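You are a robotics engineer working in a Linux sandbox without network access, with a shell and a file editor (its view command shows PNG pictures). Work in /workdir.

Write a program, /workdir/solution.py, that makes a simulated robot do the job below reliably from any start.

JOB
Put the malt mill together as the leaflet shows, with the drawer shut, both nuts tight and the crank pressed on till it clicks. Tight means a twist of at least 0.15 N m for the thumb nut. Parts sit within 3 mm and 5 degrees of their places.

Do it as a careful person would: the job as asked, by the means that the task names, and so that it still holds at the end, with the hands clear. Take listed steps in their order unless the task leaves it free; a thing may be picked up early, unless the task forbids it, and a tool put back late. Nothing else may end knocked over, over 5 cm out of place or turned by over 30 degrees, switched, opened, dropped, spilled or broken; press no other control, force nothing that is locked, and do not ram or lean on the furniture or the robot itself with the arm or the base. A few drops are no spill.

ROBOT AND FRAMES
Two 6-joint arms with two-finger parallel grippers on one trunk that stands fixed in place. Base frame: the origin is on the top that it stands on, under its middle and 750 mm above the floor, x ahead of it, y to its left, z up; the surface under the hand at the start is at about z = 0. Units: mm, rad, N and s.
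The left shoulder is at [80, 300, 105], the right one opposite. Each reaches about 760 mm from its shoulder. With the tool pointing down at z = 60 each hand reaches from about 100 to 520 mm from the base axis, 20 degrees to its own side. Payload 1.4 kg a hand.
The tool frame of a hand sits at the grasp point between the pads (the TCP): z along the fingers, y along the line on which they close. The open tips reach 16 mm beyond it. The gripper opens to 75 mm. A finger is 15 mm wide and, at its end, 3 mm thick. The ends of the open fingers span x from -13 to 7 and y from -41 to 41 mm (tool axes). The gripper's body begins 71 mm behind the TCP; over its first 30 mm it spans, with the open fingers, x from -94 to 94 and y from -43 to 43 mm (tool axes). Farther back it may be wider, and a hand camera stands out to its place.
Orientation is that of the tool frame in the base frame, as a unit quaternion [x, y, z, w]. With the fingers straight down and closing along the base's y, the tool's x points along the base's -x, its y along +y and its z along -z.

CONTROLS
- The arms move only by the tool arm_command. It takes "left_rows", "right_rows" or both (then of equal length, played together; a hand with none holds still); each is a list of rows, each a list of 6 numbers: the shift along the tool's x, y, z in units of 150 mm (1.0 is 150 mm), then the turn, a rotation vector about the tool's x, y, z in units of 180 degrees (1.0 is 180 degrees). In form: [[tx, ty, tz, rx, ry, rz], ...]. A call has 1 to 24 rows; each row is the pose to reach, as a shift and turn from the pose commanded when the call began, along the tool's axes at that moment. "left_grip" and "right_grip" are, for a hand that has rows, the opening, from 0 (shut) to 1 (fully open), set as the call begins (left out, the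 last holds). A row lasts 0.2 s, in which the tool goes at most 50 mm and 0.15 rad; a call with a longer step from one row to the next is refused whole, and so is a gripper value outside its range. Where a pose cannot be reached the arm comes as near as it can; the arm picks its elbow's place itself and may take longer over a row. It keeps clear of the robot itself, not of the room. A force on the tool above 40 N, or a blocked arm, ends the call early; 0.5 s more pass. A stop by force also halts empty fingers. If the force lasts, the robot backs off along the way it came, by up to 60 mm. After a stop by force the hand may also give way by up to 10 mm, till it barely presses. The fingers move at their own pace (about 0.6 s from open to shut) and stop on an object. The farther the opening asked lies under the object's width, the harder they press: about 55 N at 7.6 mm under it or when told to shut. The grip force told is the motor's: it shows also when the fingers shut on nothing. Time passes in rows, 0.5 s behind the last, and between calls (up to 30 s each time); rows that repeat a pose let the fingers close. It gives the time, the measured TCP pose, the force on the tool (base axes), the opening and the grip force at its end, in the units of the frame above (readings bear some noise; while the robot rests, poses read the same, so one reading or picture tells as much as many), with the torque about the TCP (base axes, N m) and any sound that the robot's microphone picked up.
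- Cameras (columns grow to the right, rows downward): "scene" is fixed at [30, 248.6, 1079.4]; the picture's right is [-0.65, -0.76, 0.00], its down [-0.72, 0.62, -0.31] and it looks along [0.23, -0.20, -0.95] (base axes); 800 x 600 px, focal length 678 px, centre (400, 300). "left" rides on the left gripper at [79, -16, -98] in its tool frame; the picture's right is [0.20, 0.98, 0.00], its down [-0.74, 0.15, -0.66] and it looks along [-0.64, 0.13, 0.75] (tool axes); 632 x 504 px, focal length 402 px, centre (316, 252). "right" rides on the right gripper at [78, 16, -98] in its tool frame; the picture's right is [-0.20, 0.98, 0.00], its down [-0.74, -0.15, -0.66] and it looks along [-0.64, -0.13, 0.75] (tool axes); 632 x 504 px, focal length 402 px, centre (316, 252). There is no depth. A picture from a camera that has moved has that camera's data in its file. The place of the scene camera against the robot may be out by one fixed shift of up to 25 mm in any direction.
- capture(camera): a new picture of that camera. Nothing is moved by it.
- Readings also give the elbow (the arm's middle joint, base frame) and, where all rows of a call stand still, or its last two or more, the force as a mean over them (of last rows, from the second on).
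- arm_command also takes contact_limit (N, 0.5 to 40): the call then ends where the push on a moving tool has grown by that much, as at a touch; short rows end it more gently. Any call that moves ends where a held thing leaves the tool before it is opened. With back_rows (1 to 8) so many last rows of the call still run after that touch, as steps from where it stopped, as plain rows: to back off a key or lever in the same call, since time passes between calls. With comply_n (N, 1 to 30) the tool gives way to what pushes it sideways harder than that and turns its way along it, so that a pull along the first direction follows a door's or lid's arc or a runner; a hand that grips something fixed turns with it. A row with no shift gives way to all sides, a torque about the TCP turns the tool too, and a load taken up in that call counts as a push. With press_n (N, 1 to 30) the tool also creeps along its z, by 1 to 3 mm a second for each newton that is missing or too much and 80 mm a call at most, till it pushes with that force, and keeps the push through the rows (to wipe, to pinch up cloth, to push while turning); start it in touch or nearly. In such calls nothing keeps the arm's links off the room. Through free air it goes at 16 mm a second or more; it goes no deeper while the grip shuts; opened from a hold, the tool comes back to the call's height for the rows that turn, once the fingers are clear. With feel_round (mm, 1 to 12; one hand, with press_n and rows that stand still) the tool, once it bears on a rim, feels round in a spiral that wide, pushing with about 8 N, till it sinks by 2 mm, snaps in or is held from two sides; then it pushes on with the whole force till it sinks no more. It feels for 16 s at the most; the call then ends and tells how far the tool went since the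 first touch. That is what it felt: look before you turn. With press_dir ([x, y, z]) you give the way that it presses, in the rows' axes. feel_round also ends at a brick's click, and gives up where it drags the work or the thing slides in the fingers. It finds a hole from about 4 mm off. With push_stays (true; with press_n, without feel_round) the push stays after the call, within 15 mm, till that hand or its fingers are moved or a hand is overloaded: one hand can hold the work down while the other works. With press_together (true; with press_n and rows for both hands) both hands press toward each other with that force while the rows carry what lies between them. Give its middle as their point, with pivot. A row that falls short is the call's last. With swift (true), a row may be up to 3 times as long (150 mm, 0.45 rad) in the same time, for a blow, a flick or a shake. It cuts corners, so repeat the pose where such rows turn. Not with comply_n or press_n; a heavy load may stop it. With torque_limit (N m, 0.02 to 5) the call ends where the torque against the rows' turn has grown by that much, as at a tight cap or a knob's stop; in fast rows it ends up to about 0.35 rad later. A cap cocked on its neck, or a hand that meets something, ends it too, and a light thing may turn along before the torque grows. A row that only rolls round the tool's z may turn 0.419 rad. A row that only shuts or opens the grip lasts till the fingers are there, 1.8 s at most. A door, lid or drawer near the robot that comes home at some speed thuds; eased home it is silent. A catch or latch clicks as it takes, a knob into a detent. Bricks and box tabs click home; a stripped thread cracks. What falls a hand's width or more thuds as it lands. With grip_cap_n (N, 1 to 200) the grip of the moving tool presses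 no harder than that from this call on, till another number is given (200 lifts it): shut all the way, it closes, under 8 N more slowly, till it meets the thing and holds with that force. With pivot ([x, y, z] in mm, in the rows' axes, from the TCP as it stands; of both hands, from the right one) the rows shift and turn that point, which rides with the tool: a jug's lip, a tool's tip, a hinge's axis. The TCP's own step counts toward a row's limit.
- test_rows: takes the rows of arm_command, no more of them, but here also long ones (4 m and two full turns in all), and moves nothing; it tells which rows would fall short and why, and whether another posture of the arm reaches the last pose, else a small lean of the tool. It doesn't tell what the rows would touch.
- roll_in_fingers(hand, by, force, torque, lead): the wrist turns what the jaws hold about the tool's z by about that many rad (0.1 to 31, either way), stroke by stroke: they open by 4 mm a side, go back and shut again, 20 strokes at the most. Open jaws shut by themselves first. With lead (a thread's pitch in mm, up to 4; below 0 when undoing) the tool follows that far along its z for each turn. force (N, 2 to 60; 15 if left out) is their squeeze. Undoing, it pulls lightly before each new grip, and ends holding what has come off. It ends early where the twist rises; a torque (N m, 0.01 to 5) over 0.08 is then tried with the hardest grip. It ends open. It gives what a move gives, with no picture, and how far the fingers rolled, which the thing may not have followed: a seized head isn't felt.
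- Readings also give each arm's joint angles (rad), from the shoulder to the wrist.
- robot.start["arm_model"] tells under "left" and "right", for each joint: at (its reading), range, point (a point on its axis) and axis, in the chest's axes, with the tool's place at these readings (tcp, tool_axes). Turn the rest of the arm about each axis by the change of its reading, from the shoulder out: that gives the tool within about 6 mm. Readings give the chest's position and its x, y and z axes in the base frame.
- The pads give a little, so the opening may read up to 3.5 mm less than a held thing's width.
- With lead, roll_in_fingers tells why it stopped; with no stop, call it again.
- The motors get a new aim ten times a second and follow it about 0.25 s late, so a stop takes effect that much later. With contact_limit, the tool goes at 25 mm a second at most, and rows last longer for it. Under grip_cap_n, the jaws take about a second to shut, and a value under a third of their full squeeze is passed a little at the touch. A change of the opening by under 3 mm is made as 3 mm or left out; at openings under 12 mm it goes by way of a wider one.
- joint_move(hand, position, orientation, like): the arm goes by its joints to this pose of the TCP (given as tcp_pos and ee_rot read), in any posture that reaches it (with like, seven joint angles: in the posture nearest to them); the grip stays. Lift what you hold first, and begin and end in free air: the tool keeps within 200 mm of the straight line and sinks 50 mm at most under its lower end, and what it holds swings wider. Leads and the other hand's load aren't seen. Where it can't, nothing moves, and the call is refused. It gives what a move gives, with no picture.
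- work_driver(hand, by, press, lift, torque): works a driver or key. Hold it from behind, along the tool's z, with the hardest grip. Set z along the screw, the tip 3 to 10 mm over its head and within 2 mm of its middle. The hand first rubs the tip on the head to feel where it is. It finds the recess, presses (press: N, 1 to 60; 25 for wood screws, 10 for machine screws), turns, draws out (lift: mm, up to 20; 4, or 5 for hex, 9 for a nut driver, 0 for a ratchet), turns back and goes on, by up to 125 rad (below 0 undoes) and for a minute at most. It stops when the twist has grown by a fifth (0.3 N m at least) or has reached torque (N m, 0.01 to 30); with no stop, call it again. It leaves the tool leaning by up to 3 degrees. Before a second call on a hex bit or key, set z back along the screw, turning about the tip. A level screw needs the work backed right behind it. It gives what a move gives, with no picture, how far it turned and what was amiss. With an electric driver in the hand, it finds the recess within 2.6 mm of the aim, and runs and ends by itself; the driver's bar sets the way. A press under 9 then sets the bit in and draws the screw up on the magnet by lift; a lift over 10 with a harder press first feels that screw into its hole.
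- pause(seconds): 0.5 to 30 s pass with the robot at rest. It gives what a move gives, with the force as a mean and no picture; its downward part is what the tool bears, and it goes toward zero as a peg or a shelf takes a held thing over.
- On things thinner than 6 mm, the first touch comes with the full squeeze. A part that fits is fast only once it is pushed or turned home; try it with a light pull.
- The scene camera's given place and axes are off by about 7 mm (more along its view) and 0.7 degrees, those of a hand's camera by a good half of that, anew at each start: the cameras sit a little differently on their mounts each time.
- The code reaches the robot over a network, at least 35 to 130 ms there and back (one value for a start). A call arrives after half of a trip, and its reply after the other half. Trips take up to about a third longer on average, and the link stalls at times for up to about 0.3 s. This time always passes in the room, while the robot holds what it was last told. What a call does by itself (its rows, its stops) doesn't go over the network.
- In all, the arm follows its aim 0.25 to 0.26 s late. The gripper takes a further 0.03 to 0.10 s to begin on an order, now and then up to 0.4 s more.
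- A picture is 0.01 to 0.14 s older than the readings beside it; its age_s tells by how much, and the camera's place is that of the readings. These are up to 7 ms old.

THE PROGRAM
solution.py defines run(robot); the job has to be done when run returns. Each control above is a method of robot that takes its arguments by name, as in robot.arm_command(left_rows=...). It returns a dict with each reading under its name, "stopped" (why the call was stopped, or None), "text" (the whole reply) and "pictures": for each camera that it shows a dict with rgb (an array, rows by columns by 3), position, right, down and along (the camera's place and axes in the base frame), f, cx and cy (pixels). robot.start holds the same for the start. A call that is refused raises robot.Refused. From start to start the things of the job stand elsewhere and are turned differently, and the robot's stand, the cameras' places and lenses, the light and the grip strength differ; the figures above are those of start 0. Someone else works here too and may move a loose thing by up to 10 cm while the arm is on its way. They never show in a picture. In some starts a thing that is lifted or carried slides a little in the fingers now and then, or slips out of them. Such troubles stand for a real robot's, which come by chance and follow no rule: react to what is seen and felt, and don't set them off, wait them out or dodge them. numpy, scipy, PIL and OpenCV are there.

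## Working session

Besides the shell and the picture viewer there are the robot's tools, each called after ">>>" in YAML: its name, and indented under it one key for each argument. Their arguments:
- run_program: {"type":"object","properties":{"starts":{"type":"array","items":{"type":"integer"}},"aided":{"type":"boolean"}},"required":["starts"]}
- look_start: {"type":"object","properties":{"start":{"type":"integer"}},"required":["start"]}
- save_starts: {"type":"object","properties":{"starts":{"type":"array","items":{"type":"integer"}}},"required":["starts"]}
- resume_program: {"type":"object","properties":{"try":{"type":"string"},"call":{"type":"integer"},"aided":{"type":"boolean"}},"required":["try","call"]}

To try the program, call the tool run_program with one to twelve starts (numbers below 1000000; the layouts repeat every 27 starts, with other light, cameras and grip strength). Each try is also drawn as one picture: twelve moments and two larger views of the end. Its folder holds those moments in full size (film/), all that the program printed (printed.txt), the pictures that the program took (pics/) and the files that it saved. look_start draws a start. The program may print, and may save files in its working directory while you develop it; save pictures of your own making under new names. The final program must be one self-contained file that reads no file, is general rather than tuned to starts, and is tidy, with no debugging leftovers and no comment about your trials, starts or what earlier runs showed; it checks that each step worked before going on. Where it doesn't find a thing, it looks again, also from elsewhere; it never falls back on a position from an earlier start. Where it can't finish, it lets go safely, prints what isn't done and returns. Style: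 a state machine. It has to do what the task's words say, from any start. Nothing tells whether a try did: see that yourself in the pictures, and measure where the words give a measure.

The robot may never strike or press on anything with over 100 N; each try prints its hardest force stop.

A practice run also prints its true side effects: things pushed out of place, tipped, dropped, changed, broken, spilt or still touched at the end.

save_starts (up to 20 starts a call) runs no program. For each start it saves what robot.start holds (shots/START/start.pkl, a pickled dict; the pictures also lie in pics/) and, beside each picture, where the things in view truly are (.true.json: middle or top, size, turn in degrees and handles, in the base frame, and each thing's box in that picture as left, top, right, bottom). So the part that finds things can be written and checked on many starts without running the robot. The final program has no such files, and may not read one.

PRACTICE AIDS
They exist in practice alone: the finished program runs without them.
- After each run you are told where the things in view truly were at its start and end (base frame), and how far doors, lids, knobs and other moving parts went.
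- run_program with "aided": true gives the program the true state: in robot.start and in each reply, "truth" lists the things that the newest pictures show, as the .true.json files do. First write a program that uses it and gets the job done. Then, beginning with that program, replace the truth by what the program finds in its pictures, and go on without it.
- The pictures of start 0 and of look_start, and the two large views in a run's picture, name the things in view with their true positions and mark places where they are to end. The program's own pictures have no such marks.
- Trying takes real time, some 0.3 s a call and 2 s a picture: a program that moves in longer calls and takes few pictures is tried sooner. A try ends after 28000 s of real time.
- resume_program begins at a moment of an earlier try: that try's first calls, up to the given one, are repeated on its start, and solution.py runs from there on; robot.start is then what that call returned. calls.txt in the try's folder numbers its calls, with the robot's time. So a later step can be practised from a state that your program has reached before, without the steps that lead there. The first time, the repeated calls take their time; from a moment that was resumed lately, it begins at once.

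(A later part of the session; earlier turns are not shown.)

```bash
cd /workdir; cat src/10_geometry.py src/20_shapes.py
```

```text
"""Put the malt mill together as its leaflet shows.

The hand cameras find the parts by matching solid models to their pictures.  One Kalman filter
holds the poses of all things together with the errors of the arms and cameras, so every picture
also calibrates the robot.  A state machine (at the end of the file) takes the leaflet's steps in
their order and checks each one before it goes on.  Units: mm, rad, N.
"""
import collections
import contextlib
import functools
import itertools

import cv2
import numpy as np
from scipy.sparse import coo_matrix
from scipy.sparse.csgraph import dijkstra
from scipy.spatial import ConvexHull, cKDTree
from scipy.spatial.transform import Rotation

PI = np.pi
DEG = PI / 180
X, Y, Z = np.eye(3)
RANDOM = np.random.default_rng(0)


class Setback(Exception):
    """A step did not work out; it may be tried again."""


class NoWay(Setback):
    """No way was found for a move, so it was not begun."""


# ------------------------------------------------------------------------------------- geometry
# Poses are 4 x 4 matrices, small changes of pose are (shift, rotation vector) in the pose's own
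# axes.  Most functions also take stacks of them.

def pose(shift=(0, 0, 0), turn=(0, 0, 0)):
    shift, turn = np.broadcast_arrays(np.asarray(shift, float), np.asarray(turn, float))
    T = np.zeros(shift.shape[:-1] + (4, 4))
    T[..., :3, :3] = Rotation.from_rotvec(turn.reshape(-1, 3).copy()).as_matrix().reshape(T[..., :3, :3].shape)
    T[..., :3, 3], T[..., 3, 3] = shift, 1
    return T


def about(axis, angle):
    return pose(turn=np.multiply.outer(angle, axis))


def back(distance):
    """A step backward along a tool's fingers."""
    return pose(np.multiply.outer(distance, -Z))


def from_axes(x, y, z, origin=(0, 0, 0)):
    columns = np.stack(np.broadcast_arrays(x, y, z, origin), -1).astype(float)
    return np.concatenate([columns, np.broadcast_to([0, 0, 0, 1], columns.shape[:-2] + (1, 4))], -2)


def exp(change):
    return pose(change[..., :3], change[..., 3:])


def log(T):
    turn = Rotation.from_matrix(T[..., :3, :3].reshape(-1, 3, 3)).as_rotvec()
    return np.concatenate([T[..., :3, 3], turn.reshape(T.shape[:-2] + (3,))], -1)


def inv(T):
    out = np.zeros_like(T)
    out[..., :3, :3] = np.swapaxes(T[..., :3, :3], -1, -2)
    out[..., :3, 3:] = -out[..., :3, :3] @ T[..., :3, 3:]
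    out[..., 3, 3] = 1
    return out


def apply(T, points):
    if np.ndim(points) == 1:
        return T[..., :3, :3] @ points + T[..., :3, 3]
    return points @ np.swapaxes(T[..., :3, :3], -1, -2) + T[..., None, :3, 3]


def adjoint(T):
    """Carries a small change of pose from T's axes into those that T is given in."""
    R = T[:3, :3]
    return np.block([[R, np.cross(T[:3, 3], R.T).T], [np.zeros((3, 3)), R]])


def norm(v):
    return np.linalg.norm(v, axis=-1)


def unit(v):
    return v / np.maximum(norm(v), 1e-9)[..., None]


def gap(A, B):
    """The distance and the angle between two poses."""
    change = log(inv(A) @ B)
    return norm(change[..., :3]), norm(change[..., 3:])


def between(A, B, shares):
    return A @ exp(np.multiply.outer(shares, log(inv(A) @ B)))


def levelled(T, axis=Z):
    """T, tipped the shortest way till its own `axis` points up."""
    up = T[:3, :3] @ axis
    tip = unit(np.cross(up, Z)) * np.arccos(np.clip(up[2], -1, 1))
    return pose(T[:3, 3], tip) @ pose(-T[:3, 3]) @ T


def spread(shift, turn):
    """A covariance of pose from standard deviations, each one number or one for every axis."""
    return np.diag(np.r_[np.ones(3) * shift, np.ones(3) * turn] ** 2)


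# ----------------------------------------------------------------------------------- kinematics

SIDES = {"left": 1, "right": -1}
JOINT_LOW = np.array([-2.583, -1.536, 0.035, -1.536, 0.035, -2.059])
JOINT_HIGH = np.array([3.019, 2.059, 3.054, 1.536, 3.107, 2.059])
JOINT_ZERO = np.array([0, 0, 0, 0, PI / 2, 0])
LINK_ENDS = np.array([(60, 300, 105), (20, 0, 0), (0, 0, 264), (-60, 0, 245), (0, 0, 74), (0, 0, 0)])
LINK_WEIGHTS = [(1, (0, 0, 132), 13.7), (2, (-50, 0, 125), 9.8), (3, (-10, 0, 50), 4.4),
                (4, (0, 0, 10), 3.9), (5, (10, 0, 70), 6.9)]
JOINT_STIFFNESS = np.array([320, 380, 340, 20, 13, 10])
WRIST_TO_TOOL = pose((44, 0, 166.3))


def joint_axes(side):
    return np.array([-side * Z, Y, Y, Y, -side * X, -side * Z])


def links(side, q):
    """The poses of an ideal arm's six links and, last, of its tool."""
    steps = pose(LINK_ENDS * (1, side, 1), (q - JOINT_ZERO)[..., None] * joint_axes(side))
    chain = list(itertools.accumulate(np.moveaxis(steps, -3, 0), np.matmul))
    return chain + [chain[-1] @ WRIST_TO_TOOL]


def joints_for(side, T):
    """The joint angles that put an ideal arm's tool at T; nan where it is too far."""
    wrist = (T @ inv(WRIST_TO_TOOL))[..., :3, 3] - LINK_ENDS[0] * (1, side, 1)
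    yaw = np.arctan2(wrist[..., 1], wrist[..., 0])
    M = about(Z, -yaw) @ T
    pitch = (np.arctan2(M[..., 0, 2], M[..., 2, 2]) + 1) % (2 * PI) - 1
    out = norm(wrist[..., :2]) - LINK_ENDS[1, 0] - LINK_ENDS[4, 2] * np.sin(pitch)
    up = wrist[..., 2] - LINK_ENDS[4, 2] * np.cos(pitch)
    upper, fore = norm(LINK_ENDS[2]), norm(LINK_ENDS[3])
    with np.errstate(invalid="ignore"):
        bend = np.arccos((out ** 2 + up ** 2 - upper ** 2 - fore ** 2) / (2 * upper * fore))
    shoulder = np.arctan2(out, up) - np.arctan2(fore * np.sin(bend), upper + fore * np.cos(bend))
    elbow = bend + np.arctan2(-LINK_ENDS[3, 0], LINK_ENDS[3, 2])
    return np.stack([-side * yaw, shoulder, elbow, pitch - shoulder - elbow,
                     PI / 2 + side * np.arcsin(np.clip(M[..., 1, 2], -1, 1)),
                     -side * np.arctan2(M[..., 1, 0], M[..., 1, 1])], -1)


def joint_room(q):
    """How far the tightest joint is from its end."""
    return np.nan_to_num(np.minimum(q - JOINT_LOW, JOINT_HIGH - q).min(-1), nan=-1)


def sprung(side, q, force, torque):
    """How far the soft joints must be aimed beyond q for the TCP to push with this force and torque (N m)."""
    chain = links(side, q)
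    return np.stack([T[..., :3, :3] @ axis * (np.cross((chain[-1] - T)[..., :3, 3], force) / 1000 + torque)
                     for T, axis in zip(chain, joint_axes(side))], -2).sum(-1) / JOINT_STIFFNESS


def gravity_torques(side, q):
    """What the arm's own weight puts on each joint, in N m."""
    chain, torques = links(side, q), np.zeros(np.shape(q))
    weight = moment = 0
    for k, middle, newtons in reversed(LINK_WEIGHTS):
        weight, moment = weight + newtons, moment + newtons * apply(chain[k], np.array(middle))
        lever, axis = moment - weight * chain[k][..., :3, 3], chain[k][..., :3, :3] @ joint_axes(side)[k]
        torques[..., k] = (axis[..., 1] * lever[..., 0] - axis[..., 0] * lever[..., 1]) / 1000
    return torques


# --------------------------------------------------------------------------------- solid models

GREEN, PINE, BRASS, WOOD, METAL, BOARD, PAPER, ROBOT = range(8)
SIGHTS = apply(about(Z, np.arange(300) * PI * (3 - 5 ** 0.5)) @ about(Y, np.arccos(np.linspace(-0.997, 0.997, 300))), Z)


def box(x, y, z, material):
    return np.array(list(itertools.product(x, y, z)), float), material, False


def rod(axis, profile, material, at=(0, 0), sides=16):
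    """A turned solid along `axis`; the profile lists (place along the axis, radius)."""
    angles = (np.arange(sides) + 0.5) * 2 * PI / sides
    grow = 2 / (1 + np.cos(PI / sides))
    points = np.array([(at[0] + grow * r * np.cos(a), at[1] + grow * r * np.sin(a), h)
                       for h, r in profile for a in angles])
    return points[:, {"x": [2, 0, 1], "y": [0, 2, 1], "z": [0, 1, 2]}[axis]], material, True


def hull(points, material):
    return np.array(points, float), material, False


def mirrored(solids, axis):
    return solids + [(points * (1 - 2 * axis), *rest) for points, *rest in solids]


class Shape:
    """A union of convex solids, sampled along its edges and over its faces.

    holes: (centre, normal, radius) of bore mouths, which count as edges only.
    spin: the axis round which it looks the same.  twins: the turns that leave it as it is.
    ups: those of its axes that may point up when it lies loose.
    """

    def __init__(self, solids, holes=(), spin=None, twins=(np.eye(4),), ups=(Z,), step=2.0):
        self.spin, self.twins, self.ups, self.step = spin, np.array(twins), ups, step
        self.moves = np.eye(6) if spin is None else np.diag(np.r_[1, 1, 1, 1 - spin])
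        self.pieces = [points for points, _, _ in solids]
        self.corners = np.vstack(self.pieces)
        self.low, self.high = self.corners.min(0), self.corners.max(0)
        self.middle = (self.low + self.high) / 2
        self.radius = norm(self.corners - self.middle).max()
        self.marks = self.middle + 0.7 * self.radius * np.array([X, -X, Y, Z] if spin is None else [spin, -spin])
        faces = [self._faces(points) for points, _, _ in solids]
        self.planes = np.vstack(faces).astype(np.float32)
        self.first_plane = np.cumsum([0] + [len(f) for f in faces[:-1]])
        self.materials = np.array([material for _, material, _ in solids])
        self._sample_edges(solids, faces, holes)
        self._sample_faces(solids)

    @staticmethod
    def _faces(points):
        planes = ConvexHull(points).equations
        same = np.abs(planes[:, None] - planes) @ [1, 1, 1, 0.01] < 1e-4
        return planes[~np.tril(same, -1).any(1)]

    def _sample_edges(self, solids, faces, holes):
        rows = []
        for (points, _, smooth), planes in zip(solids, faces):
            touch = np.abs(points @ planes[:, :3].T + planes[:, 3]) < 1e-3
            for i, j in zip(*np.nonzero(np.triu(touch.T.astype(int) @ touch >= 2, 1))):
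                ends, normals = points[touch[:, i] & touch[:, j]], planes[[i, j], :3]
                along = ends @ np.cross(*normals)
                a, b = ends[along.argmin()], ends[along.argmax()]
                count = max(1, round(norm(b - a) / self.step))
                soft = normals[0] @ normals[1] > (0.8 if smooth else 0.95)
                rows += [np.r_[a + (b - a) * (k + 0.5) / count, unit(b - a), normals.ravel(), soft, norm(b - a) / count]
                         for k in range(count)]
        rows = np.array(rows)
        # An edge that is buried, or flush with a neighbour of the same stuff, cannot be seen.
        angles = (np.arange(12) + 0.5)[:, None, None] * PI / 6
        ring = rows[:, :3] + 0.25 * (np.cos(angles) * rows[:, 6:9] + np.sin(angles) * np.cross(rows[:, 3:6], rows[:, 6:9]))
        heights = self.heights(ring.reshape(-1, 3)).reshape(12, len(rows), -1)
        inside, stuff = heights.min(2) < 0, self.materials[heights.argmin(2)]
        mixed = np.where(inside, stuff, -1).max(0) > np.where(inside, stuff, 99).min(0)
        blunt = (rows[:, 6:9] * rows[:, 9:12]).sum(1) > 0.76
        rows = rows[(inside.sum(0) < 12) & ((inside.sum(0) != 6) | mixed | blunt)]
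        doubles = [j for i, j in cKDTree(rows[:, :3]).query_pairs(0.45 * self.step)
                   if not rows[i, 12] and abs(rows[i, 3:6] @ rows[j, 3:6]) > 0.999
                   and norm(np.cross(rows[i, :3] - rows[j, :3], rows[i, 3:6])) < 0.05]
        rows = list(np.delete(rows, doubles, 0))
        for centre, normal, radius in holes:
            for out in apply(about(normal, np.arange(12) * PI / 6), unit(np.cross(normal, (1, 2, 3)))):
                rows.append(np.r_[centre + radius * out, np.cross(normal, out), normal, normal, 0, radius * PI / 6])
        rows = np.array(rows)
        self.edges, self.edge_ways, self.edge_faces = rows[:, :3], rows[:, 3:6], rows[:, 6:12].reshape(-1, 2, 3)
        self.edge_soft, self.edge_lengths = rows[:, 12] > 0, rows[:, 13]

    def _sample_faces(self, solids, count=700):
        hulls = [ConvexHull(points) for points, _, _ in solids]
        triangles = np.vstack([h.points[h.simplices] for h in hulls])
        normals = np.vstack([h.equations[:, :3] for h in hulls])
        stuff = np.concatenate([np.full(len(h.simplices), m) for h, m in zip(hulls, self.materials)])
        areas = norm(np.cross(triangles[:, 1] - triangles[:, 0], triangles[:, 2] - triangles[:, 0]))
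        chosen = RANDOM.choice(len(areas), count, p=areas / areas.sum())
        points = (RANDOM.dirichlet([1, 1, 1], count)[:, :, None] * triangles[chosen]).sum(1)
        bare = self.heights(points + 0.3 * normals[chosen]).min(1) > 0
        self.spots, self.spot_faces, self.spot_materials = points[bare], normals[chosen][bare], stuff[chosen][bare]

    def heights(self, points):
        """How far each point is outside each solid (at least); negative inside."""
        return np.concatenate([np.maximum.reduceat(part @ self.planes[:, :3].T + self.planes[:, 3], self.first_plane, axis=1)
                               for part in np.array_split(points.astype(np.float32), 1 + len(points) // 2000)])

    def hides(self, eye, points, grow=-0.12):
        """Whether the shape, grown by `grow`, stands between the eye and each point."""
        over = (self.planes[:, :3] @ eye + self.planes[:, 3] - grow).astype(np.float32)
        slope = (points - eye).astype(np.float32) @ self.planes[:, :3].T
        with np.errstate(divide="ignore", invalid="ignore"):
            cut = -over / slope
        enter = np.maximum.reduceat(np.where(slope < 0, cut, 0), self.first_plane, axis=1)
        leave = np.minimum.reduceat(np.where(slope >= 0, cut, np.inf), self.first_plane, axis=1)
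        return (enter < np.minimum(leave, 1)).any(1)

    def seen_edges(self, eye):
        facing = ((eye - self.edges)[:, None] * self.edge_faces).sum(2) > 0
        found = np.nonzero(np.where(self.edge_soft, facing[:, 0] != facing[:, 1], facing.any(1)))[0]
        return found[~self.hides(eye, self.edges[found])]

    def seen_spots(self, eye):
        found = np.nonzero((unit(eye - self.spots) * self.spot_faces).sum(1) > 0.15)[0]
        return found[~self.hides(eye, self.spots[found])]

    def sketches(self):
        """For each of the SIGHTS, a few of the edge samples and face spots that are seen from there."""
        edges, spots = [], []
        for sight in SIGHTS:
            eye = self.middle + sight * (250 + self.radius)
            found = self.seen_edges(eye)
            shown = np.cumsum(self.edge_lengths[found] * norm(np.cross(self.edge_ways[found], sight)))
            edges.append(found[np.searchsorted(shown, (np.arange(56) + 0.5) / 56 * shown[-1])])
            found = self.seen_spots(eye)
            shown = np.cumsum(np.maximum(self.spot_faces[found] @ sight, 0.01))
            spots.append(found[np.searchsorted(shown, (np.arange(20) + 0.5) / 20 * shown[-1])])
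        return (*(np.float32(table) for table in (self.edges[edges], self.edge_ways[edges], self.spots[spots])), self.spot_materials[spots])

    def sketch(self, sights):
        nearest = (sights @ SIGHTS.T).argmax(1)
        return [table[nearest] for table in self.sketches]

    def resting(self, up, step):
        """Poses on the table, with the first solid over the origin and `up` up, turned in steps of about `step` mm."""
        lying = levelled(about(Y, 1e-6), up)
        lying = pose(-np.r_[apply(lying, self.pieces[0].mean(0))[:2], apply(lying, self.corners)[:, 2].min()]) @ lying
        span = 2 * PI / (len(self.twins) if abs(up[2]) else 1)
        count = 1 if self.spin is not None and abs(up @ self.spin) else int(span * self.radius / step) + 1
        return about(Z, np.arange(count) * span / count) @ lying

    def skin(self):
        """Points all over the outside, for collision tests."""
        points = np.vstack([self.corners, self.edges, self.spots])
        cells = np.round(points / np.clip(self.radius / 10, 3, 7))
        return points[np.unique(cells, axis=0, return_index=True)[1]]


HALF_TURN = about(Z, [0, PI])
QUARTER_TURNS = about(Z, np.arange(4) * PI / 2)

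# The frame: x along the rollers with the crank at +x, the drawer's mouth at -y, z up from its foot.
SLOT_Y, AXLE_Z, STUD_X, CHEEK_TOP, STUD_TOP, LEDGE_Z = 16.6, 106.6, 53.2, 132.6, 154.0, 86.1
FRAME = Shape(
    [box((-85, 85), (-60, 60), (0, 7.4), WOOD), box((-85, 85), (47, 60), (0, 73.5), WOOD),
     box((-64, -60.2), (-48, 48), (73.5, CHEEK_TOP), GREEN), box((60.2, 64), (0, 48), (73.5, CHEEK_TOP), GREEN)]
    + mirrored([box((71.5, 85), (-60, 60), (0, 73.5), WOOD), box((41.8, 85), (-60, 60), (60.4, 73.5), WOOD),
                box((42.3, 64), (-48, 48), (73.5, 101.9), GREEN), box((42.3, 64), (-11.3, 11.3), (73.5, CHEEK_TOP), GREEN),
                *mirrored([box((42.3, 64), (21.9, 48), (73.5, CHEEK_TOP), GREEN)], Y),
                rod("z", [(CHEEK_TOP, 2.9), (STUD_TOP - 1, 2.9), (STUD_TOP, 2)], METAL, (STUD_X, 0), 12)], X)
    + mirrored([box((-85, 85), (33.8, 60), (60.4, 73.5), WOOD), box((-43, 43), (33.5, 48), (73.5, LEDGE_Z), GREEN),
                box((-43, 43), (42.7, 48), (73.5, 96.4), GREEN)], Y))
ROLLER_BODY = rod("x", [(-41, 14.5), (-39.6, 15.9), (39.6, 15.9), (41, 14.5)], METAL, sides=20)
SHORT_ROLLER = Shape([ROLLER_BODY, rod("x", [(-59, 4.6), (59, 4.6)], METAL, sides=12)], spin=X, twins=HALF_TURN)
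DRIVE_ROLLER = Shape([ROLLER_BODY, rod("x", [(-59, 4.6), (88.2, 4.6)], METAL, sides=12),
                      rod("x", [(88.2, 7.8), (92.3, 7.8)], BRASS, sides=12),
                      rod("x", [(92.3, 3.6), (105, 3.6)], METAL, sides=12)], spin=X)
CAP = Shape([box((-11, 11), (-44, 44), (0, 12.1), GREEN)] + mirrored([box((-5.1, 5.1), (11.8, 21.5), (-19.9, 0), BRASS)], Y),
            holes=[(12.1 * Z, Z, 3.5), (0 * Z, -Z, 3.5)], twins=HALF_TURN, ups=(Z, X, -Z))
NUT = Shape([rod("z", [(-2.7, 10.5), (7.5, 10.5)], BRASS, sides=20), rod("z", [(-7.5, 6.7), (-2.7, 6.7)], BRASS)],
            holes=[(7.5 * Z, Z, 2.9), (-7.5 * Z, -Z, 2.9)], spin=Z, ups=(Z, X, -Z))
CRANK = Shape([rod("x", [(0, 11), (20, 11)], GREEN), box((13, 19.6), (-6.4, 6.4), (-80.7, 0), GREEN),
               rod("x", [(19.6, 6.9), (26.5, 11), (71.1, 11), (78, 6.9)], PINE, (0, -73.2))], holes=[(0 * X, -X, 5)],
              ups=(Y, -Y))
DRAWER = Shape([box((-70.1, 70.1), (-50.3, 54.3), (0, 4.1), PINE), box((-70.1, 70.1), (49.5, 54.3), (0, 51.1), PINE),
                box((-74.5, 74.5), (-58.2, -50.3), (0, 54.3), PINE),
                rod("y", [(-72.1, 4.9), (-58.2, 4.9)], BRASS, (0, 27.1), 12), rod("y", [(-81.3, 9.8), (-72.1, 9.8)], BRASS, (0, 27.1))]
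               + mirrored([box((65.3, 70.1), (-50.3, 54.3), (0, 51.1), PINE)], X))
HOPPER_LEVELS = [(40.9, 40.1, 40.7), (40.9, 40.1, 77), (60, 60, 125), (60, 60, 143)]
HOPPER = Shape(
    mirrored([box((-40.9, 40.9), (36.8, 40.1), (0, 40.7), METAL)]
             + [hull([(s * (x - t), y - t, z) for x, y, z in pair for s in (-1, 1) for t in (0, 3.3)], METAL)
                for pair in itertools.pairwise(HOPPER_LEVELS)], Y)
    + mirrored([hull([(x - t, s * (y - t), z) for x, y, z in pair for s in (-1, 1) for t in (0, 3.3)], METAL)
                for pair in itertools.pairwise(HOPPER_LEVELS)], X), twins=HALF_TURN, step=3)
LID = Shape([box((-63, 63), (-63, 63), (0, 8), PINE), box((-55, 55), (-55, 55), (-6.2, 0), PINE),
             rod("z", [(8, 6.5), (19, 6.5)], WOOD, sides=12), rod("z", [(19, 11.4), (31.6, 11.4)], WOOD)],
            twins=QUARTER_TURNS, step=3)
BOARD_TOP = 8
ROLLER_BOARD = Shape(
    [box((-120, 120), (-150, 150), (0, BOARD_TOP), BOARD)]
    + [box((x - 10.8, x + 10.8), (80, 100), (8, 32.3), PINE) for x in (-75, -20)]
    + [rod("z", [(32.3, 2.7), (40, 2.7)], PINE, (x, 90), 8) for x in (-75, -20)]
    + [rod("z", [(8, 2.1), (14.6, 2.1)], PINE, (-75, y), 8) for y in (-50, -110)]
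    + [box((x + a, x + b), (y - 4.8, y + 4.8), (8, top), PINE) for x in (-8, 57) for y in (-60, -110)
       for a, b, top in ((-22.3, -15.6, 24.3), (15.6, 22.3, 24.3), (-22.3, 22.3, 14))], step=4)
CRADLES = (pose([(-8, -85, 30), (57, -85, 30)])[:, None] @ QUARTER_TURNS[1::2]).reshape(-1, 4, 4)
HOPPER_BOARD = Shape([box((-150, 150), (-150, 150), (0, BOARD_TOP), BOARD)]
                     + [box((x - 4.9, x + 4.9), (45, 125), (8, 17), PINE) for x in (-40.4, -109.8)], step=4)
LEAFLET = Shape([hull([(x, y, z) for x in (-210, 210) for y, z in ((-96, 0), (38, 265), (96, 0))], PAPER)], step=6)
FIXTURES = Shape([rod("z", [(0, 55), (900, 55)], ROBOT)]
                 + mirrored([rod("z", [(0, 45), (130, 45)], ROBOT, (60, 300)), box((20, 100), (195, 405), (0, 22), ROBOT)], Y),
                 step=50)

# A finger's sections in the tool's axes: z, back x, front x, inner and outer y beyond half the opening.
FINGER = np.array([(16, -5, 6, 0.1, 2.7), (2, -17.2, 6.3, 0, 4.9), (-10, -28, 6.3, 0.75, 7), (-28, -44, 6.3, 1.8, 14.1),
                   (-45, -61.5, 6.2, 3, 21.6), (-56, -94, 6.3, 3.6, 25.7), (-72, -94, 6.5, 5, 25.2)])
FULL_OPENING = 75


def finger_solids(opening, sections=FINGER):
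    return mirrored([hull([(x, opening / 2 + y, row[0]) for row in pair for x in row[1:3] for y in row[3:]], ROBOT)
                     for pair in itertools.pairwise(sections)], Y)


def gripper_solids(opening):
    return finger_solids(opening) + [box((-94, 13), (-70, 70), (-90, -62), ROBOT)]


OPEN_FINGERS = Shape(finger_solids(FULL_OPENING, FINGER[:5]))


@functools.cache
def gripper(opening):
    return Shape(gripper_solids(opening), step=20)


@functools.cache
def hand_balls(side, opening):
    """The gripper and its camera as balls (x, y, z, radius) in the tool's axes; the fingers come first."""
    balls = []
    for z in (16, 12, 8, 3, -3, -10, -18, -27, -36, -45, -56, -68):
        back, front, inner, outer = (np.interp(-z, -FINGER[:, 0], FINGER[:, k]) for k in range(1, 5))
        for x in np.linspace(back, front, int((front - back) / (5 if z > 0 else 12)) + 2):
            balls += [(x, s * (opening / 2 + y), z, 0) for s in (-1, 1) for y in (inner, outer)]
    balls += [(x, y, -84, 15) for x in (-82, -56, -30, -4) for y in (-39, -13, 13, 39)]
    balls += [(x, -16 * side, -110, r) for x, r in ((10, 12), (30, 12), (50, 12), (80, 22))]
    return np.array(balls + [(-44, 0, z, 33) for z in (-115, -140, -165)] + [(-78, 0, -105, 22)])


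# The rest of an arm as (link, point on it, radius).
ARM_BALLS = ([(1, (0, 0, z), 42) for z in (60, 110, 160, 210, 264)] + [(2, (-60, 0, z), 38) for z in (45, 95, 145, 195, 245)]
             + [(3, (x, 0, 70), 36) for x in (-35, 0, 35)])
```

```bash
cd /workdir; cat src/30_belief.py src/40_vision.py
```

```text
# --------------------------------------------------------------------------------------- belief

class Belief:
    """A Kalman filter over the errors of all that is estimated; each item owns a slice of it."""

    def __init__(self):
        self.items, self.P = [], np.zeros((0, 0))

    def add(self, item, cov):
        item.belief, item.at = self, slice(len(self.P), len(self.P) + len(cov))
        self.items.append(item)
        self.P = np.pad(self.P, (0, len(cov)))
        self.P[item.at, item.at] = cov

    def cov(self, J):
        return J @ self.P @ J.T

    def learn(self, J, information, pull):
        """Takes in a measurement of J @ error, given as information matrix and vector."""
        PJ = self.P @ J.T
        gain = PJ @ np.linalg.inv(np.eye(len(J)) + information @ J @ PJ)
        self.P -= gain @ information @ PJ.T
        self.P = (self.P + self.P.T) / 2
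        change = gain @ pull
        for item in self.items:
            item.correct(change[item.at])

    def restate(self, at, J, noise=0):
        """The error in slice `at` becomes J @ error, plus fresh noise."""
        self.P[at] = J @ self.P
        self.P[:, at] = self.P @ J.T
        self.P[at, at] += noise


class Thing:
    """A rigid thing with a pose on its parent: an arm's tool, another thing, or None for the table."""

    def __init__(self, belief, name, shape, parent=None, local=None, cov=np.zeros((6, 6))):
        self.name, self.shape, self.parent, self.local = name, shape, parent, local
        self.last_spot, self.denied = None, False      # denied: the last picture spoke against its pose
        belief.add(self, cov)

    @property
    def known(self):
        return self.local is not None and (not isinstance(self.parent, Thing) or self.parent.known)

    @property
    def pose(self):
        return self.parent.pose @ self.local if self.parent else self.local

    @property
    def middle(self):
        return apply(self.pose, self.shape.middle)

    def rides_on(self, other):
        return self is other or self.parent is other or isinstance(self.parent, Thing) and self.parent.rides_on(other)

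    def correct(self, change):
        if self.local is not None:
            self.local = self.local @ exp(change)

    def jacobian(self):
        J = np.eye(len(self.belief.P))[self.at]
        return J + adjoint(inv(self.local)) @ self.parent.jacobian() if self.parent else J

    def seen_from(self, other):
        """This thing's pose in the other's axes, and how that depends on the filter's errors."""
        T = inv(other.pose) @ self.pose
        return T, self.jacobian() - adjoint(inv(T)) @ other.jacobian()

    def attach(self, parent, noise=0):
        """From now on it moves with `parent`."""
        local, J = self.seen_from(parent) if parent else (self.pose, self.jacobian())
        self.parent, self.local = parent, local
        self.belief.restate(self.at, J, noise)

    def put(self, local, cov, parent=None):
        """Forgets all about it but this."""
        self.parent, self.local = parent, local
        self.belief.restate(self.at, np.zeros((6, len(self.belief.P))), cov)

    def lose(self):
        if self.known:
            self.last_spot = self.middle
        self.put(None, 0)

    @contextlib.contextmanager
    def supposed(self, local):
        """For planning: lets it be somewhere else for a while."""
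        actual, self.local = self.local, local
        try:
            yield
        finally:
            self.local = actual

    def relabel(self, turn):
        """Gives the thing, which has not moved, axes that are turned by `turn`."""
        self.local = self.local @ turn
        self.belief.restate(self.at, adjoint(inv(turn)) @ np.eye(len(self.belief.P))[self.at])

    def doubt(self, cov):
        self.belief.P[self.at, self.at] += cov


class ArmModel:
    """Where an arm's tool truly is, given its joint readings.

    Its errors: joint offsets (6), give of joints 2 to 5 under weight (4), the foot's shift and tilt
    (5), a small rest (6) that holds only near the present posture, and the gears' play (6), which
    changes with every move.
    """
    GIVE = np.array([0.08, 0.2, 0.3, 0.9]) * DEG
    DOUBT = np.r_[np.array([1, 1, 1.5, 3, 3, 3]) * DEG, np.array([0.06, 0.12, 0.3, 0.5]) * DEG, 10, 10, 5, 0.7 * DEG, 0.7 * DEG]
    REST = np.array([0.7, 0.7, 0.7, 0.2 * DEG, 0.2 * DEG, 0.2 * DEG, *np.array([0.11, 0.03, 0.03, 0.06, 0.12, 0.12]) * DEG])

    def __init__(self, belief, side, q):
        self.side, self.q = side, q
        self.errors = np.r_[np.zeros(6), self.GIVE, np.zeros(17)]
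        belief.add(self, np.diag(np.r_[self.DOUBT, self.REST] ** 2))

    def correct(self, change):
        self.errors = self.errors + change

    def set_joints(self, q):
        keep = np.exp(-norm(q - self.q) / np.repeat([0.8, 0.02], 6))
        rest = slice(self.at.stop - 12, self.at.stop)
        self.belief.restate(rest, keep[:, None] * np.eye(len(self.belief.P))[rest], np.diag(self.REST ** 2 * (1 - keep ** 2)))
        self.errors[15:] *= keep
        self.q = q

    def _foot(self):
        pivot = LINK_ENDS[0] * (1, self.side, 1)
        return pose(pivot + self.errors[10:13], np.r_[self.errors[13:15], 0]) @ pose(-pivot)

    def _bend(self, q):
        return self.errors[:6] + self.errors[21:] + np.r_[0, self.errors[6:10], 0] * gravity_torques(self.side, q)

    def links(self, q):
        foot = self._foot()
        chain = [foot @ T for T in links(self.side, q + self._bend(q))]
        return chain[:-1] + [chain[-1] @ exp(self.errors[15:21])]

    def tool(self, q):
        return self.links(q)[-1]

    @property
    def pose(self):
        return self.tool(self.q)

    def solve(self, T):
        """The joint readings at which the tool is truly at T."""
        q = joints_for(self.side, inv(self._foot()) @ T @ exp(-self.errors[15:21]))
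        return q - self._bend(np.nan_to_num(q) - self.errors[:6])

    def jacobian(self):
        chain = self.links(self.q)
        in_tool = [adjoint(inv(chain[-1]) @ T) for T in chain[:6] + [pose(chain[0][:3, 3])]]
        joints = np.array([A[:, 3:] @ axis for A, axis in zip(in_tool, joint_axes(self.side))]).T
        J = np.zeros((6, len(self.belief.P)))
        J[:, self.at] = np.hstack([joints, (joints * gravity_torques(self.side, self.q))[:, 1:5], in_tool[6][:, :5], np.eye(6), joints])
        return J


# --------------------------------------------------------------------------------------- vision

def told_camera(picture):
    return exp(log(from_axes(picture["right"], picture["down"], picture["along"], picture["position"])))


class Lens:
    def __init__(self, picture):
        self.f, self.centre = picture["f"], (picture["cx"] - 0.5, picture["cy"] - 0.5)
        self.size = np.array(picture["rgb"].shape[1::-1])

    def pixels(self, points):
        """Where points in the camera's axes fall; those behind it fall far outside."""
        scale = self.f / np.maximum(points[..., 2], 1e-3)
        return np.stack([points[..., 0] * scale + self.centre[0], points[..., 1] * scale + self.centre[1]], -1)

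    def read(self, plane, pixels, *channel):
        """The values at the pixels of a plane, which may be coarser than the picture; outside, those of its rim."""
        column, row = (np.clip((pixels[..., k] + 0.5) * float(size / self.size[k]), 0, size - 1).astype(np.intp)
                       for k, size in enumerate(plane.shape[:-3:-1]))
        return plane[*channel, row, column]

    def free_of(self, solids):
        """A mask of the pixels that the solids, given as (shape, pose in the camera's axes), leave free; boards count as table."""
        free = np.zeros(self.size[::-1], np.uint8)
        free[3:-3, 3:-3] = 1
        for shape, T in solids:
            for points, material in zip(shape.pieces, shape.materials):
                points = apply(T, points)
                if material != BOARD and points[:, 2].max() > 0:
                    points[:, 2] = np.maximum(points[:, 2], 5)
                    outline = cv2.convexHull(self.pixels(points).astype(np.int32))
                    cv2.fillConvexPoly(free, outline, 0)
                    cv2.polylines(free, [outline], True, 0, 9)
        return free > 0


def colour_table():
    """For each material and tint (log red/green, log blue/green), how much the tint speaks for it.

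    Glare and shade move a tint along its line to grey, so it scatters more along that line.
    """
    tints = np.stack(np.meshgrid(TINT_STEPS, TINT_STEPS, indexing="ij"), -1)

    def density(u, v, along, across):
        way = unit(np.array([u, v]))
        off = tints - (u, v)
        return np.exp(-0.5 * ((off @ way / along) ** 2 + (off @ (-way[1], way[0]) / across) ** 2)) / (along * across)

    materials = np.array([density(*tint) for tint in TINTS])
    usual = 0.5 * density(*TABLE_TINT) + 0.2 * materials[BOARD] + 0.05 * materials[METAL] + 0.3
    return (0.7 * materials / (materials + usual) - 0.3).astype(np.float32)


TINT_STEPS = np.arange(-64, 64) / 40
TINTS = [(-0.52, -0.3, 0.2, 0.09), (0.25, -0.55, 0.3, 0.09), (0.3, -0.85, 0.3, 0.09), (0.3, -0.35, 0.15, 0.08),
         (0, -0.07, 0.1, 0.08), (0.12, -0.2, 0.08, 0.07), (0, -0.05, 0.08, 0.08), (0, -0.05, 0.08, 0.08)]
TABLE_TINT = (-0.23, -0.16, 0.08, 0.06)
COLOUR_TABLE = colour_table()


def colour_evidence(rgb):
    level = np.log(cv2.blur(rgb, (3, 3)).astype(np.float32) + 8)
    steps = np.clip(40 * (level[..., ::2] - level[..., 1:2]) + 64.5, 0, 127).astype(np.intp)
    return COLOUR_TABLE[:, steps[..., 0], steps[..., 1]]


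def shrunk(plane, times):
    return cv2.resize(plane, None, fx=min(1 / times, 1), fy=min(1 / times, 1), interpolation=cv2.INTER_NEAREST_EXACT)


BEARINGS = 8                      # edges are sorted by their direction in the picture
BLURS = np.array([1.5, 3, 6, 12, 24])


class View:
    """One picture of a hand camera."""

    def __init__(self, hand, rgb, q, opening):
        self.hand, self.lens, self.rgb, self.q, self.opening = hand, hand.lens, rgb, q, opening
        self.maps, self.intruders = {}, []
        self.place()
        self.overlook([])

    def place(self):
        """Works out where the camera was, by the present calibration."""
        self.tool = self.hand.model.tool(self.q)
        self.camera = self.tool @ self.hand.camera.local

    def overlook(self, solids):
        """Searches are to pass over the gripper and these solids."""
        own = [] if self.opening is None else [(gripper(round(self.opening)), self.tool)]
        self.free = self.lens.free_of([(shape, inv(self.camera) @ T) for shape, T in own + solids])

    def tone(self):
        return cv2.GaussianBlur(np.sqrt(self.rgb.astype(np.float32) + 6) * 16, (0, 0), 0.7)

    def edge_distances(self):
        """For each bearing, how far every pixel is from an edge that runs that way."""
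        smooth = cv2.GaussianBlur(self.tone, (0, 0), 0.7)
        dx, dy = cv2.Sobel(smooth, cv2.CV_32F, 1, 0), cv2.Sobel(smooth, cv2.CV_32F, 0, 1)
        xx, yy, xy = (dx * dx).sum(2), (dy * dy).sum(2), (dx * dy).sum(2)
        across, size = 0.5 * np.arctan2(2 * xy, xx - yy), np.sqrt(xx + yy)
        edge = cv2.Canny((size * np.cos(across)).astype(np.int16), (size * np.sin(across)).astype(np.int16), 16, 28, L2gradient=True)
        off = np.cos(2 * (across - np.arange(BEARINGS, dtype=np.float32)[:, None, None] * np.float32(PI / BEARINGS)))
        return np.array([np.minimum(4 * cv2.distanceTransform((~((edge > 0) & (near > 0.75))).astype(np.uint8), cv2.DIST_L2, 3), 255)
                         for near in off], np.uint8)

    def evidence(self, blur):
        """Maps of what speaks for or against an edge of each bearing, or a face of each material, being about here."""
        blur = BLURS[np.abs(np.log(BLURS / blur)).argmin()]
        if blur not in self.maps:
            near = np.exp(-0.5 * (np.arange(256, dtype=np.float32) / 4 / float(blur)) ** 2)[self.edge_distances]
            box_size = (int(8 * blur) + 13,) * 2
            planes = [plane - 0.6 * cv2.blur(plane, box_size) - 0.25 for plane in near]
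            planes += [cv2.blur(plane, (int(blur) | 1,) * 2) for plane in colour_evidence(self.rgb)]
            self.maps[blur] = (100 * np.array([shrunk(plane, blur / 2) for plane in planes])).astype(np.int8)
        free = shrunk(self.free.view(np.uint8), blur / 2) > 0
        free[[0, -1]] = free[:, [0, -1]] = False
        return self.maps[blur] * free

    def rough_scores(self, shape, poses, slack):
        """How well the shape fits at each of many poses, each of which may be off by `slack` mm."""
        T = inv(self.camera) @ poses
        middle = apply(T, shape.middle)
        rim = self.lens.size / 2 + 0.5 * self.lens.f * shape.radius / np.maximum(middle[:, 2:], 50)
        rows = np.nonzero((middle[:, 2] > 50) & (np.abs(self.lens.pixels(middle) - self.lens.centre) < rim).all(1))[0]
        scores = np.zeros(len(poses))
        if len(rows):
            maps = self.evidence(slack * self.lens.f / np.median(middle[rows, 2]))
            T = T[rows].astype(np.float32)
            edges, ways, spots, materials = shape.sketch(unit(inv(T)[:, :3, 3] - shape.middle))
            edges, ways = apply(T, edges), ways @ np.swapaxes(T[:, :3, :3], 1, 2)
            right, down = (ways[..., k] * edges[..., 2] - edges[..., k] * ways[..., 2] for k in (0, 1))
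            bearing = np.rint(np.arctan2(-right, down) * (BEARINGS / PI)).astype(np.intp) & (BEARINGS - 1)
            scores[rows] = (self.lens.read(maps, self.lens.pixels(edges), bearing).mean(1)
                            + self.lens.read(maps, self.lens.pixels(apply(T, spots)), BEARINGS + materials).mean(1)) / 100
        return scores

    def colour_scores(self, material, points, slack):
        """How much the colours speak for the material being at each of the points."""
        local = apply(inv(self.camera), points)
        return self.lens.read(self.evidence(slack * self.lens.f / 350)[BEARINGS + material], self.lens.pixels(local)) / 100

    def blockers(self, solids):
        own = [] if self.opening is None else [(gripper(round(self.opening)), self.tool, 0.8)]
        return own + [(shape, T, -0.5) for shape, T in solids]

    def unhidden(self, points, blockers):
        """Which of the points are in the picture, with nothing before them."""
        local = apply(inv(self.camera), points)
        shown = (local[:, 2] > 30) & (np.abs(self.lens.pixels(local) - self.lens.centre) < self.lens.size / 2 - 5).all(1)
        eye, rays = self.camera[:3, 3], unit(points - self.camera[:3, 3])
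        for shape, T, grow in blockers:
            rows = np.nonzero(shown & (norm(np.cross(rays, apply(T, shape.middle) - eye)) < shape.radius + 1))[0]
            if len(rows):
                shown[rows] = ~shape.hides(apply(inv(T), eye), apply(inv(T), points[rows]), grow)
        return shown

    def outline(self, shape, T, blockers):
        """The shape's edge samples that this picture must show."""
        found = shape.seen_edges(apply(inv(T), self.camera[:3, 3]))
        found = found[::1 + len(found) // 700]
        return found[self.unhidden(apply(T, shape.edges[found]), blockers)]

    def match(self, shape, T, found, slack):
        """Looks across each edge sample for the picture's edge, about `slack` pixels either way.

        Returns the offsets, how they change with the pose, the trust in each match, the weight of
        each sample, and how much better the pose is borne out than one some pixels beside it.
        """
        T = inv(self.camera) @ T
        points, ways = apply(T, shape.edges[found]), shape.edge_ways[found] @ T[:3, :3].T
        flat = points[:, :2] / points[:, 2:]
        run = ways[:, :2] - flat * ways[:, 2:]
        along, scale = unit(run), self.lens.f / points[:, 2:]
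        across = along[:, ::-1] * (-1, 1)
        slope = np.c_[across, -(across * flat).sum(1)] * scale @ T[:3, :3]
        reach = max(6, int(2.5 * slack + 2))
        steps = np.arange(-reach - 0.5, reach + 0.6, 0.5)
        lines = self.lens.pixels(points)[:, None] + steps[:, None] * across[:, None]
        tones = sum(cv2.remap(self.tone, (lines + k * along[:, None]).astype(np.float32), None, cv2.INTER_LINEAR,
                              borderMode=cv2.BORDER_REPLICATE) for k in (-1.5, 0, 1.5)) / 3
        jump = norm(tones[:, 2:] - tones[:, :-2])
        before, here, after = jump[:, :-2], jump[:, 1:-1], jump[:, 2:]
        peak = (here > before) & (here >= after) & (here > 2)
        places = steps[2:-2] + 0.25 * peak * (before - after) / np.minimum(before - 2 * here + after, -1e-6)
        strength = peak * here / (here + 6)
        likely = strength * np.exp(-0.5 * (places / slack) ** 2)
        best = np.arange(len(found)), likely.argmax(1)
        clear = np.clip(strength / 0.5, 0, 1) ** 2
        borne = [(clear * np.exp(-0.5 * ((places - aside) / 1.0) ** 2)).max(1) for aside in (0, -4.5, -3, 3, 4.5)]
        weight = np.minimum(norm(run) * scale[:, 0] * shape.edge_lengths[found] / 4, 1)
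        return (places[best], np.c_[slope, np.cross(shape.edges[found], slope)], likely[best] ** 2 / (likely.sum(1) + 0.05),
                weight, borne[0] - np.mean(borne[1:], 0))


class Fit:
    """A shape's pose, drawn from `start` onto the edges in the views.

    Each view may differ from the common pose by `play` (a covariance), as no calibration is perfect.
    `information` and `pull` tell what the edges alone say of the pose; `quality` (up to 1) how
    well they bear it out, and `amount` how much of the outline was in sight.
    """

    def __init__(self, shape, start, guess, cov, views, solids, play, slacks=(3, 3, 2, 2, 1.3, 1, 1)):
        self.pose, self.quality, self.amount = start, 0, 0
        prior = np.linalg.inv(cov + spread(0.01, 1e-4))
        moves = shape.moves
        own = {view: np.zeros(6) for view in views}
        for k, slack in enumerate(slacks):
            if k % 4 == 0:
                outlines = {view: view.outline(shape, self.pose, view.blockers(solids)) for view in own}
                own = {view: own[view] for view in sorted(own, key=lambda view: -len(outlines[view]))[:8] if len(outlines[view]) > 5}
            if not own:
                self.quality = self.amount = 0
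                return
            terms, borne, self.amount = {}, 0, 0
            for view in own:
                offsets, J, trust, weight, support = view.match(shape, self.pose @ exp(own[view]), outlines[view], slack)
                weighted = moves @ J.T * trust * weight / slack ** 2
                information = weighted @ J @ moves
                terms[view] = np.linalg.solve(np.eye(6) + information @ play, np.c_[information, weighted @ offsets + information @ own[view]])
                borne, self.amount = borne + support @ weight, self.amount + weight.sum()
            self.information, self.pull = np.split(sum(terms.values()), [6], axis=1)
            step = moves @ np.linalg.solve(self.information + prior, self.pull[:, 0] + prior @ log(inv(self.pose) @ guess))
            own = {view: moves @ play @ term @ np.r_[-step, 1] for view, term in terms.items()}
            self.pose, self.pull = self.pose @ exp(step), self.pull[:, 0] - self.information @ step
            self.quality, self.views = borne / (self.amount + 3), list(own)

    @property
    def merit(self):
        return self.quality * self.amount / (self.amount + 15)


def search(shape, seeds, cov, views, slack, keep=1):
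    """Poses near the seeds at which the shape fits best, by ever finer random trials.

    `cov` is the doubt about each seed, in the table's axes at the shape's middle; the seeds
    themselves lie about `slack` mm apart.
    """
    prior = np.linalg.inv(cov + spread(0.01, 1e-4))
    metric = np.linalg.inv(spread(1, 1.6 / shape.radius))
    changes = np.zeros((len(seeds), 6))
    if len(seeds) < 50:
        seeds, changes = np.repeat(seeds, 1500, 0), RANDOM.multivariate_normal(np.zeros(6), 1.5 * cov, 1500 * len(seeds))
    while True:
        middles = apply(seeds, shape.middle)
        poses = pose(middles + changes[:, :3], changes[:, 3:]) @ pose(-middles) @ seeds
        scores = sum(view.rough_scores(shape, poses, slack) for view in views) - 0.01 * ((changes @ prior) * changes).sum(1)
        order = np.argsort(-scores)[:3000]
        peaks = order[distinct(shape, poses[order], 0.3 * shape.radius + slack, int(keep * max(slack, 1.2) ** 0.7))]
        if slack < 1.2:
            return poses[peaks]
        best = np.union1d(peaks, order[distinct(shape, poses[order], slack, 5 + int(slack))])
        best = np.r_[best, np.repeat(best, 1200 // len(best) + 20)]
        steps = RANDOM.multivariate_normal(np.zeros(6), np.linalg.inv(2 * prior + 1.5 * metric / slack ** 2), len(best))
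        steps[:len(set(best))] = 0
        seeds, changes, slack = seeds[best], changes[best] + steps, slack * 0.7


def distinct(shape, poses, apart, count):
    """The first `count` of the poses, leaving out each that is within `apart` mm of an earlier one."""
    marks = apply(poses, shape.marks)
    left, chosen = np.ones(len(poses), bool), []
    while left.any() and len(chosen) < count:
        chosen.append(left.argmax())
        left &= norm(marks[:, None] - apply(poses[chosen[-1]] @ shape.twins, shape.marks)).max(2).min(1) > apart
    return chosen
```

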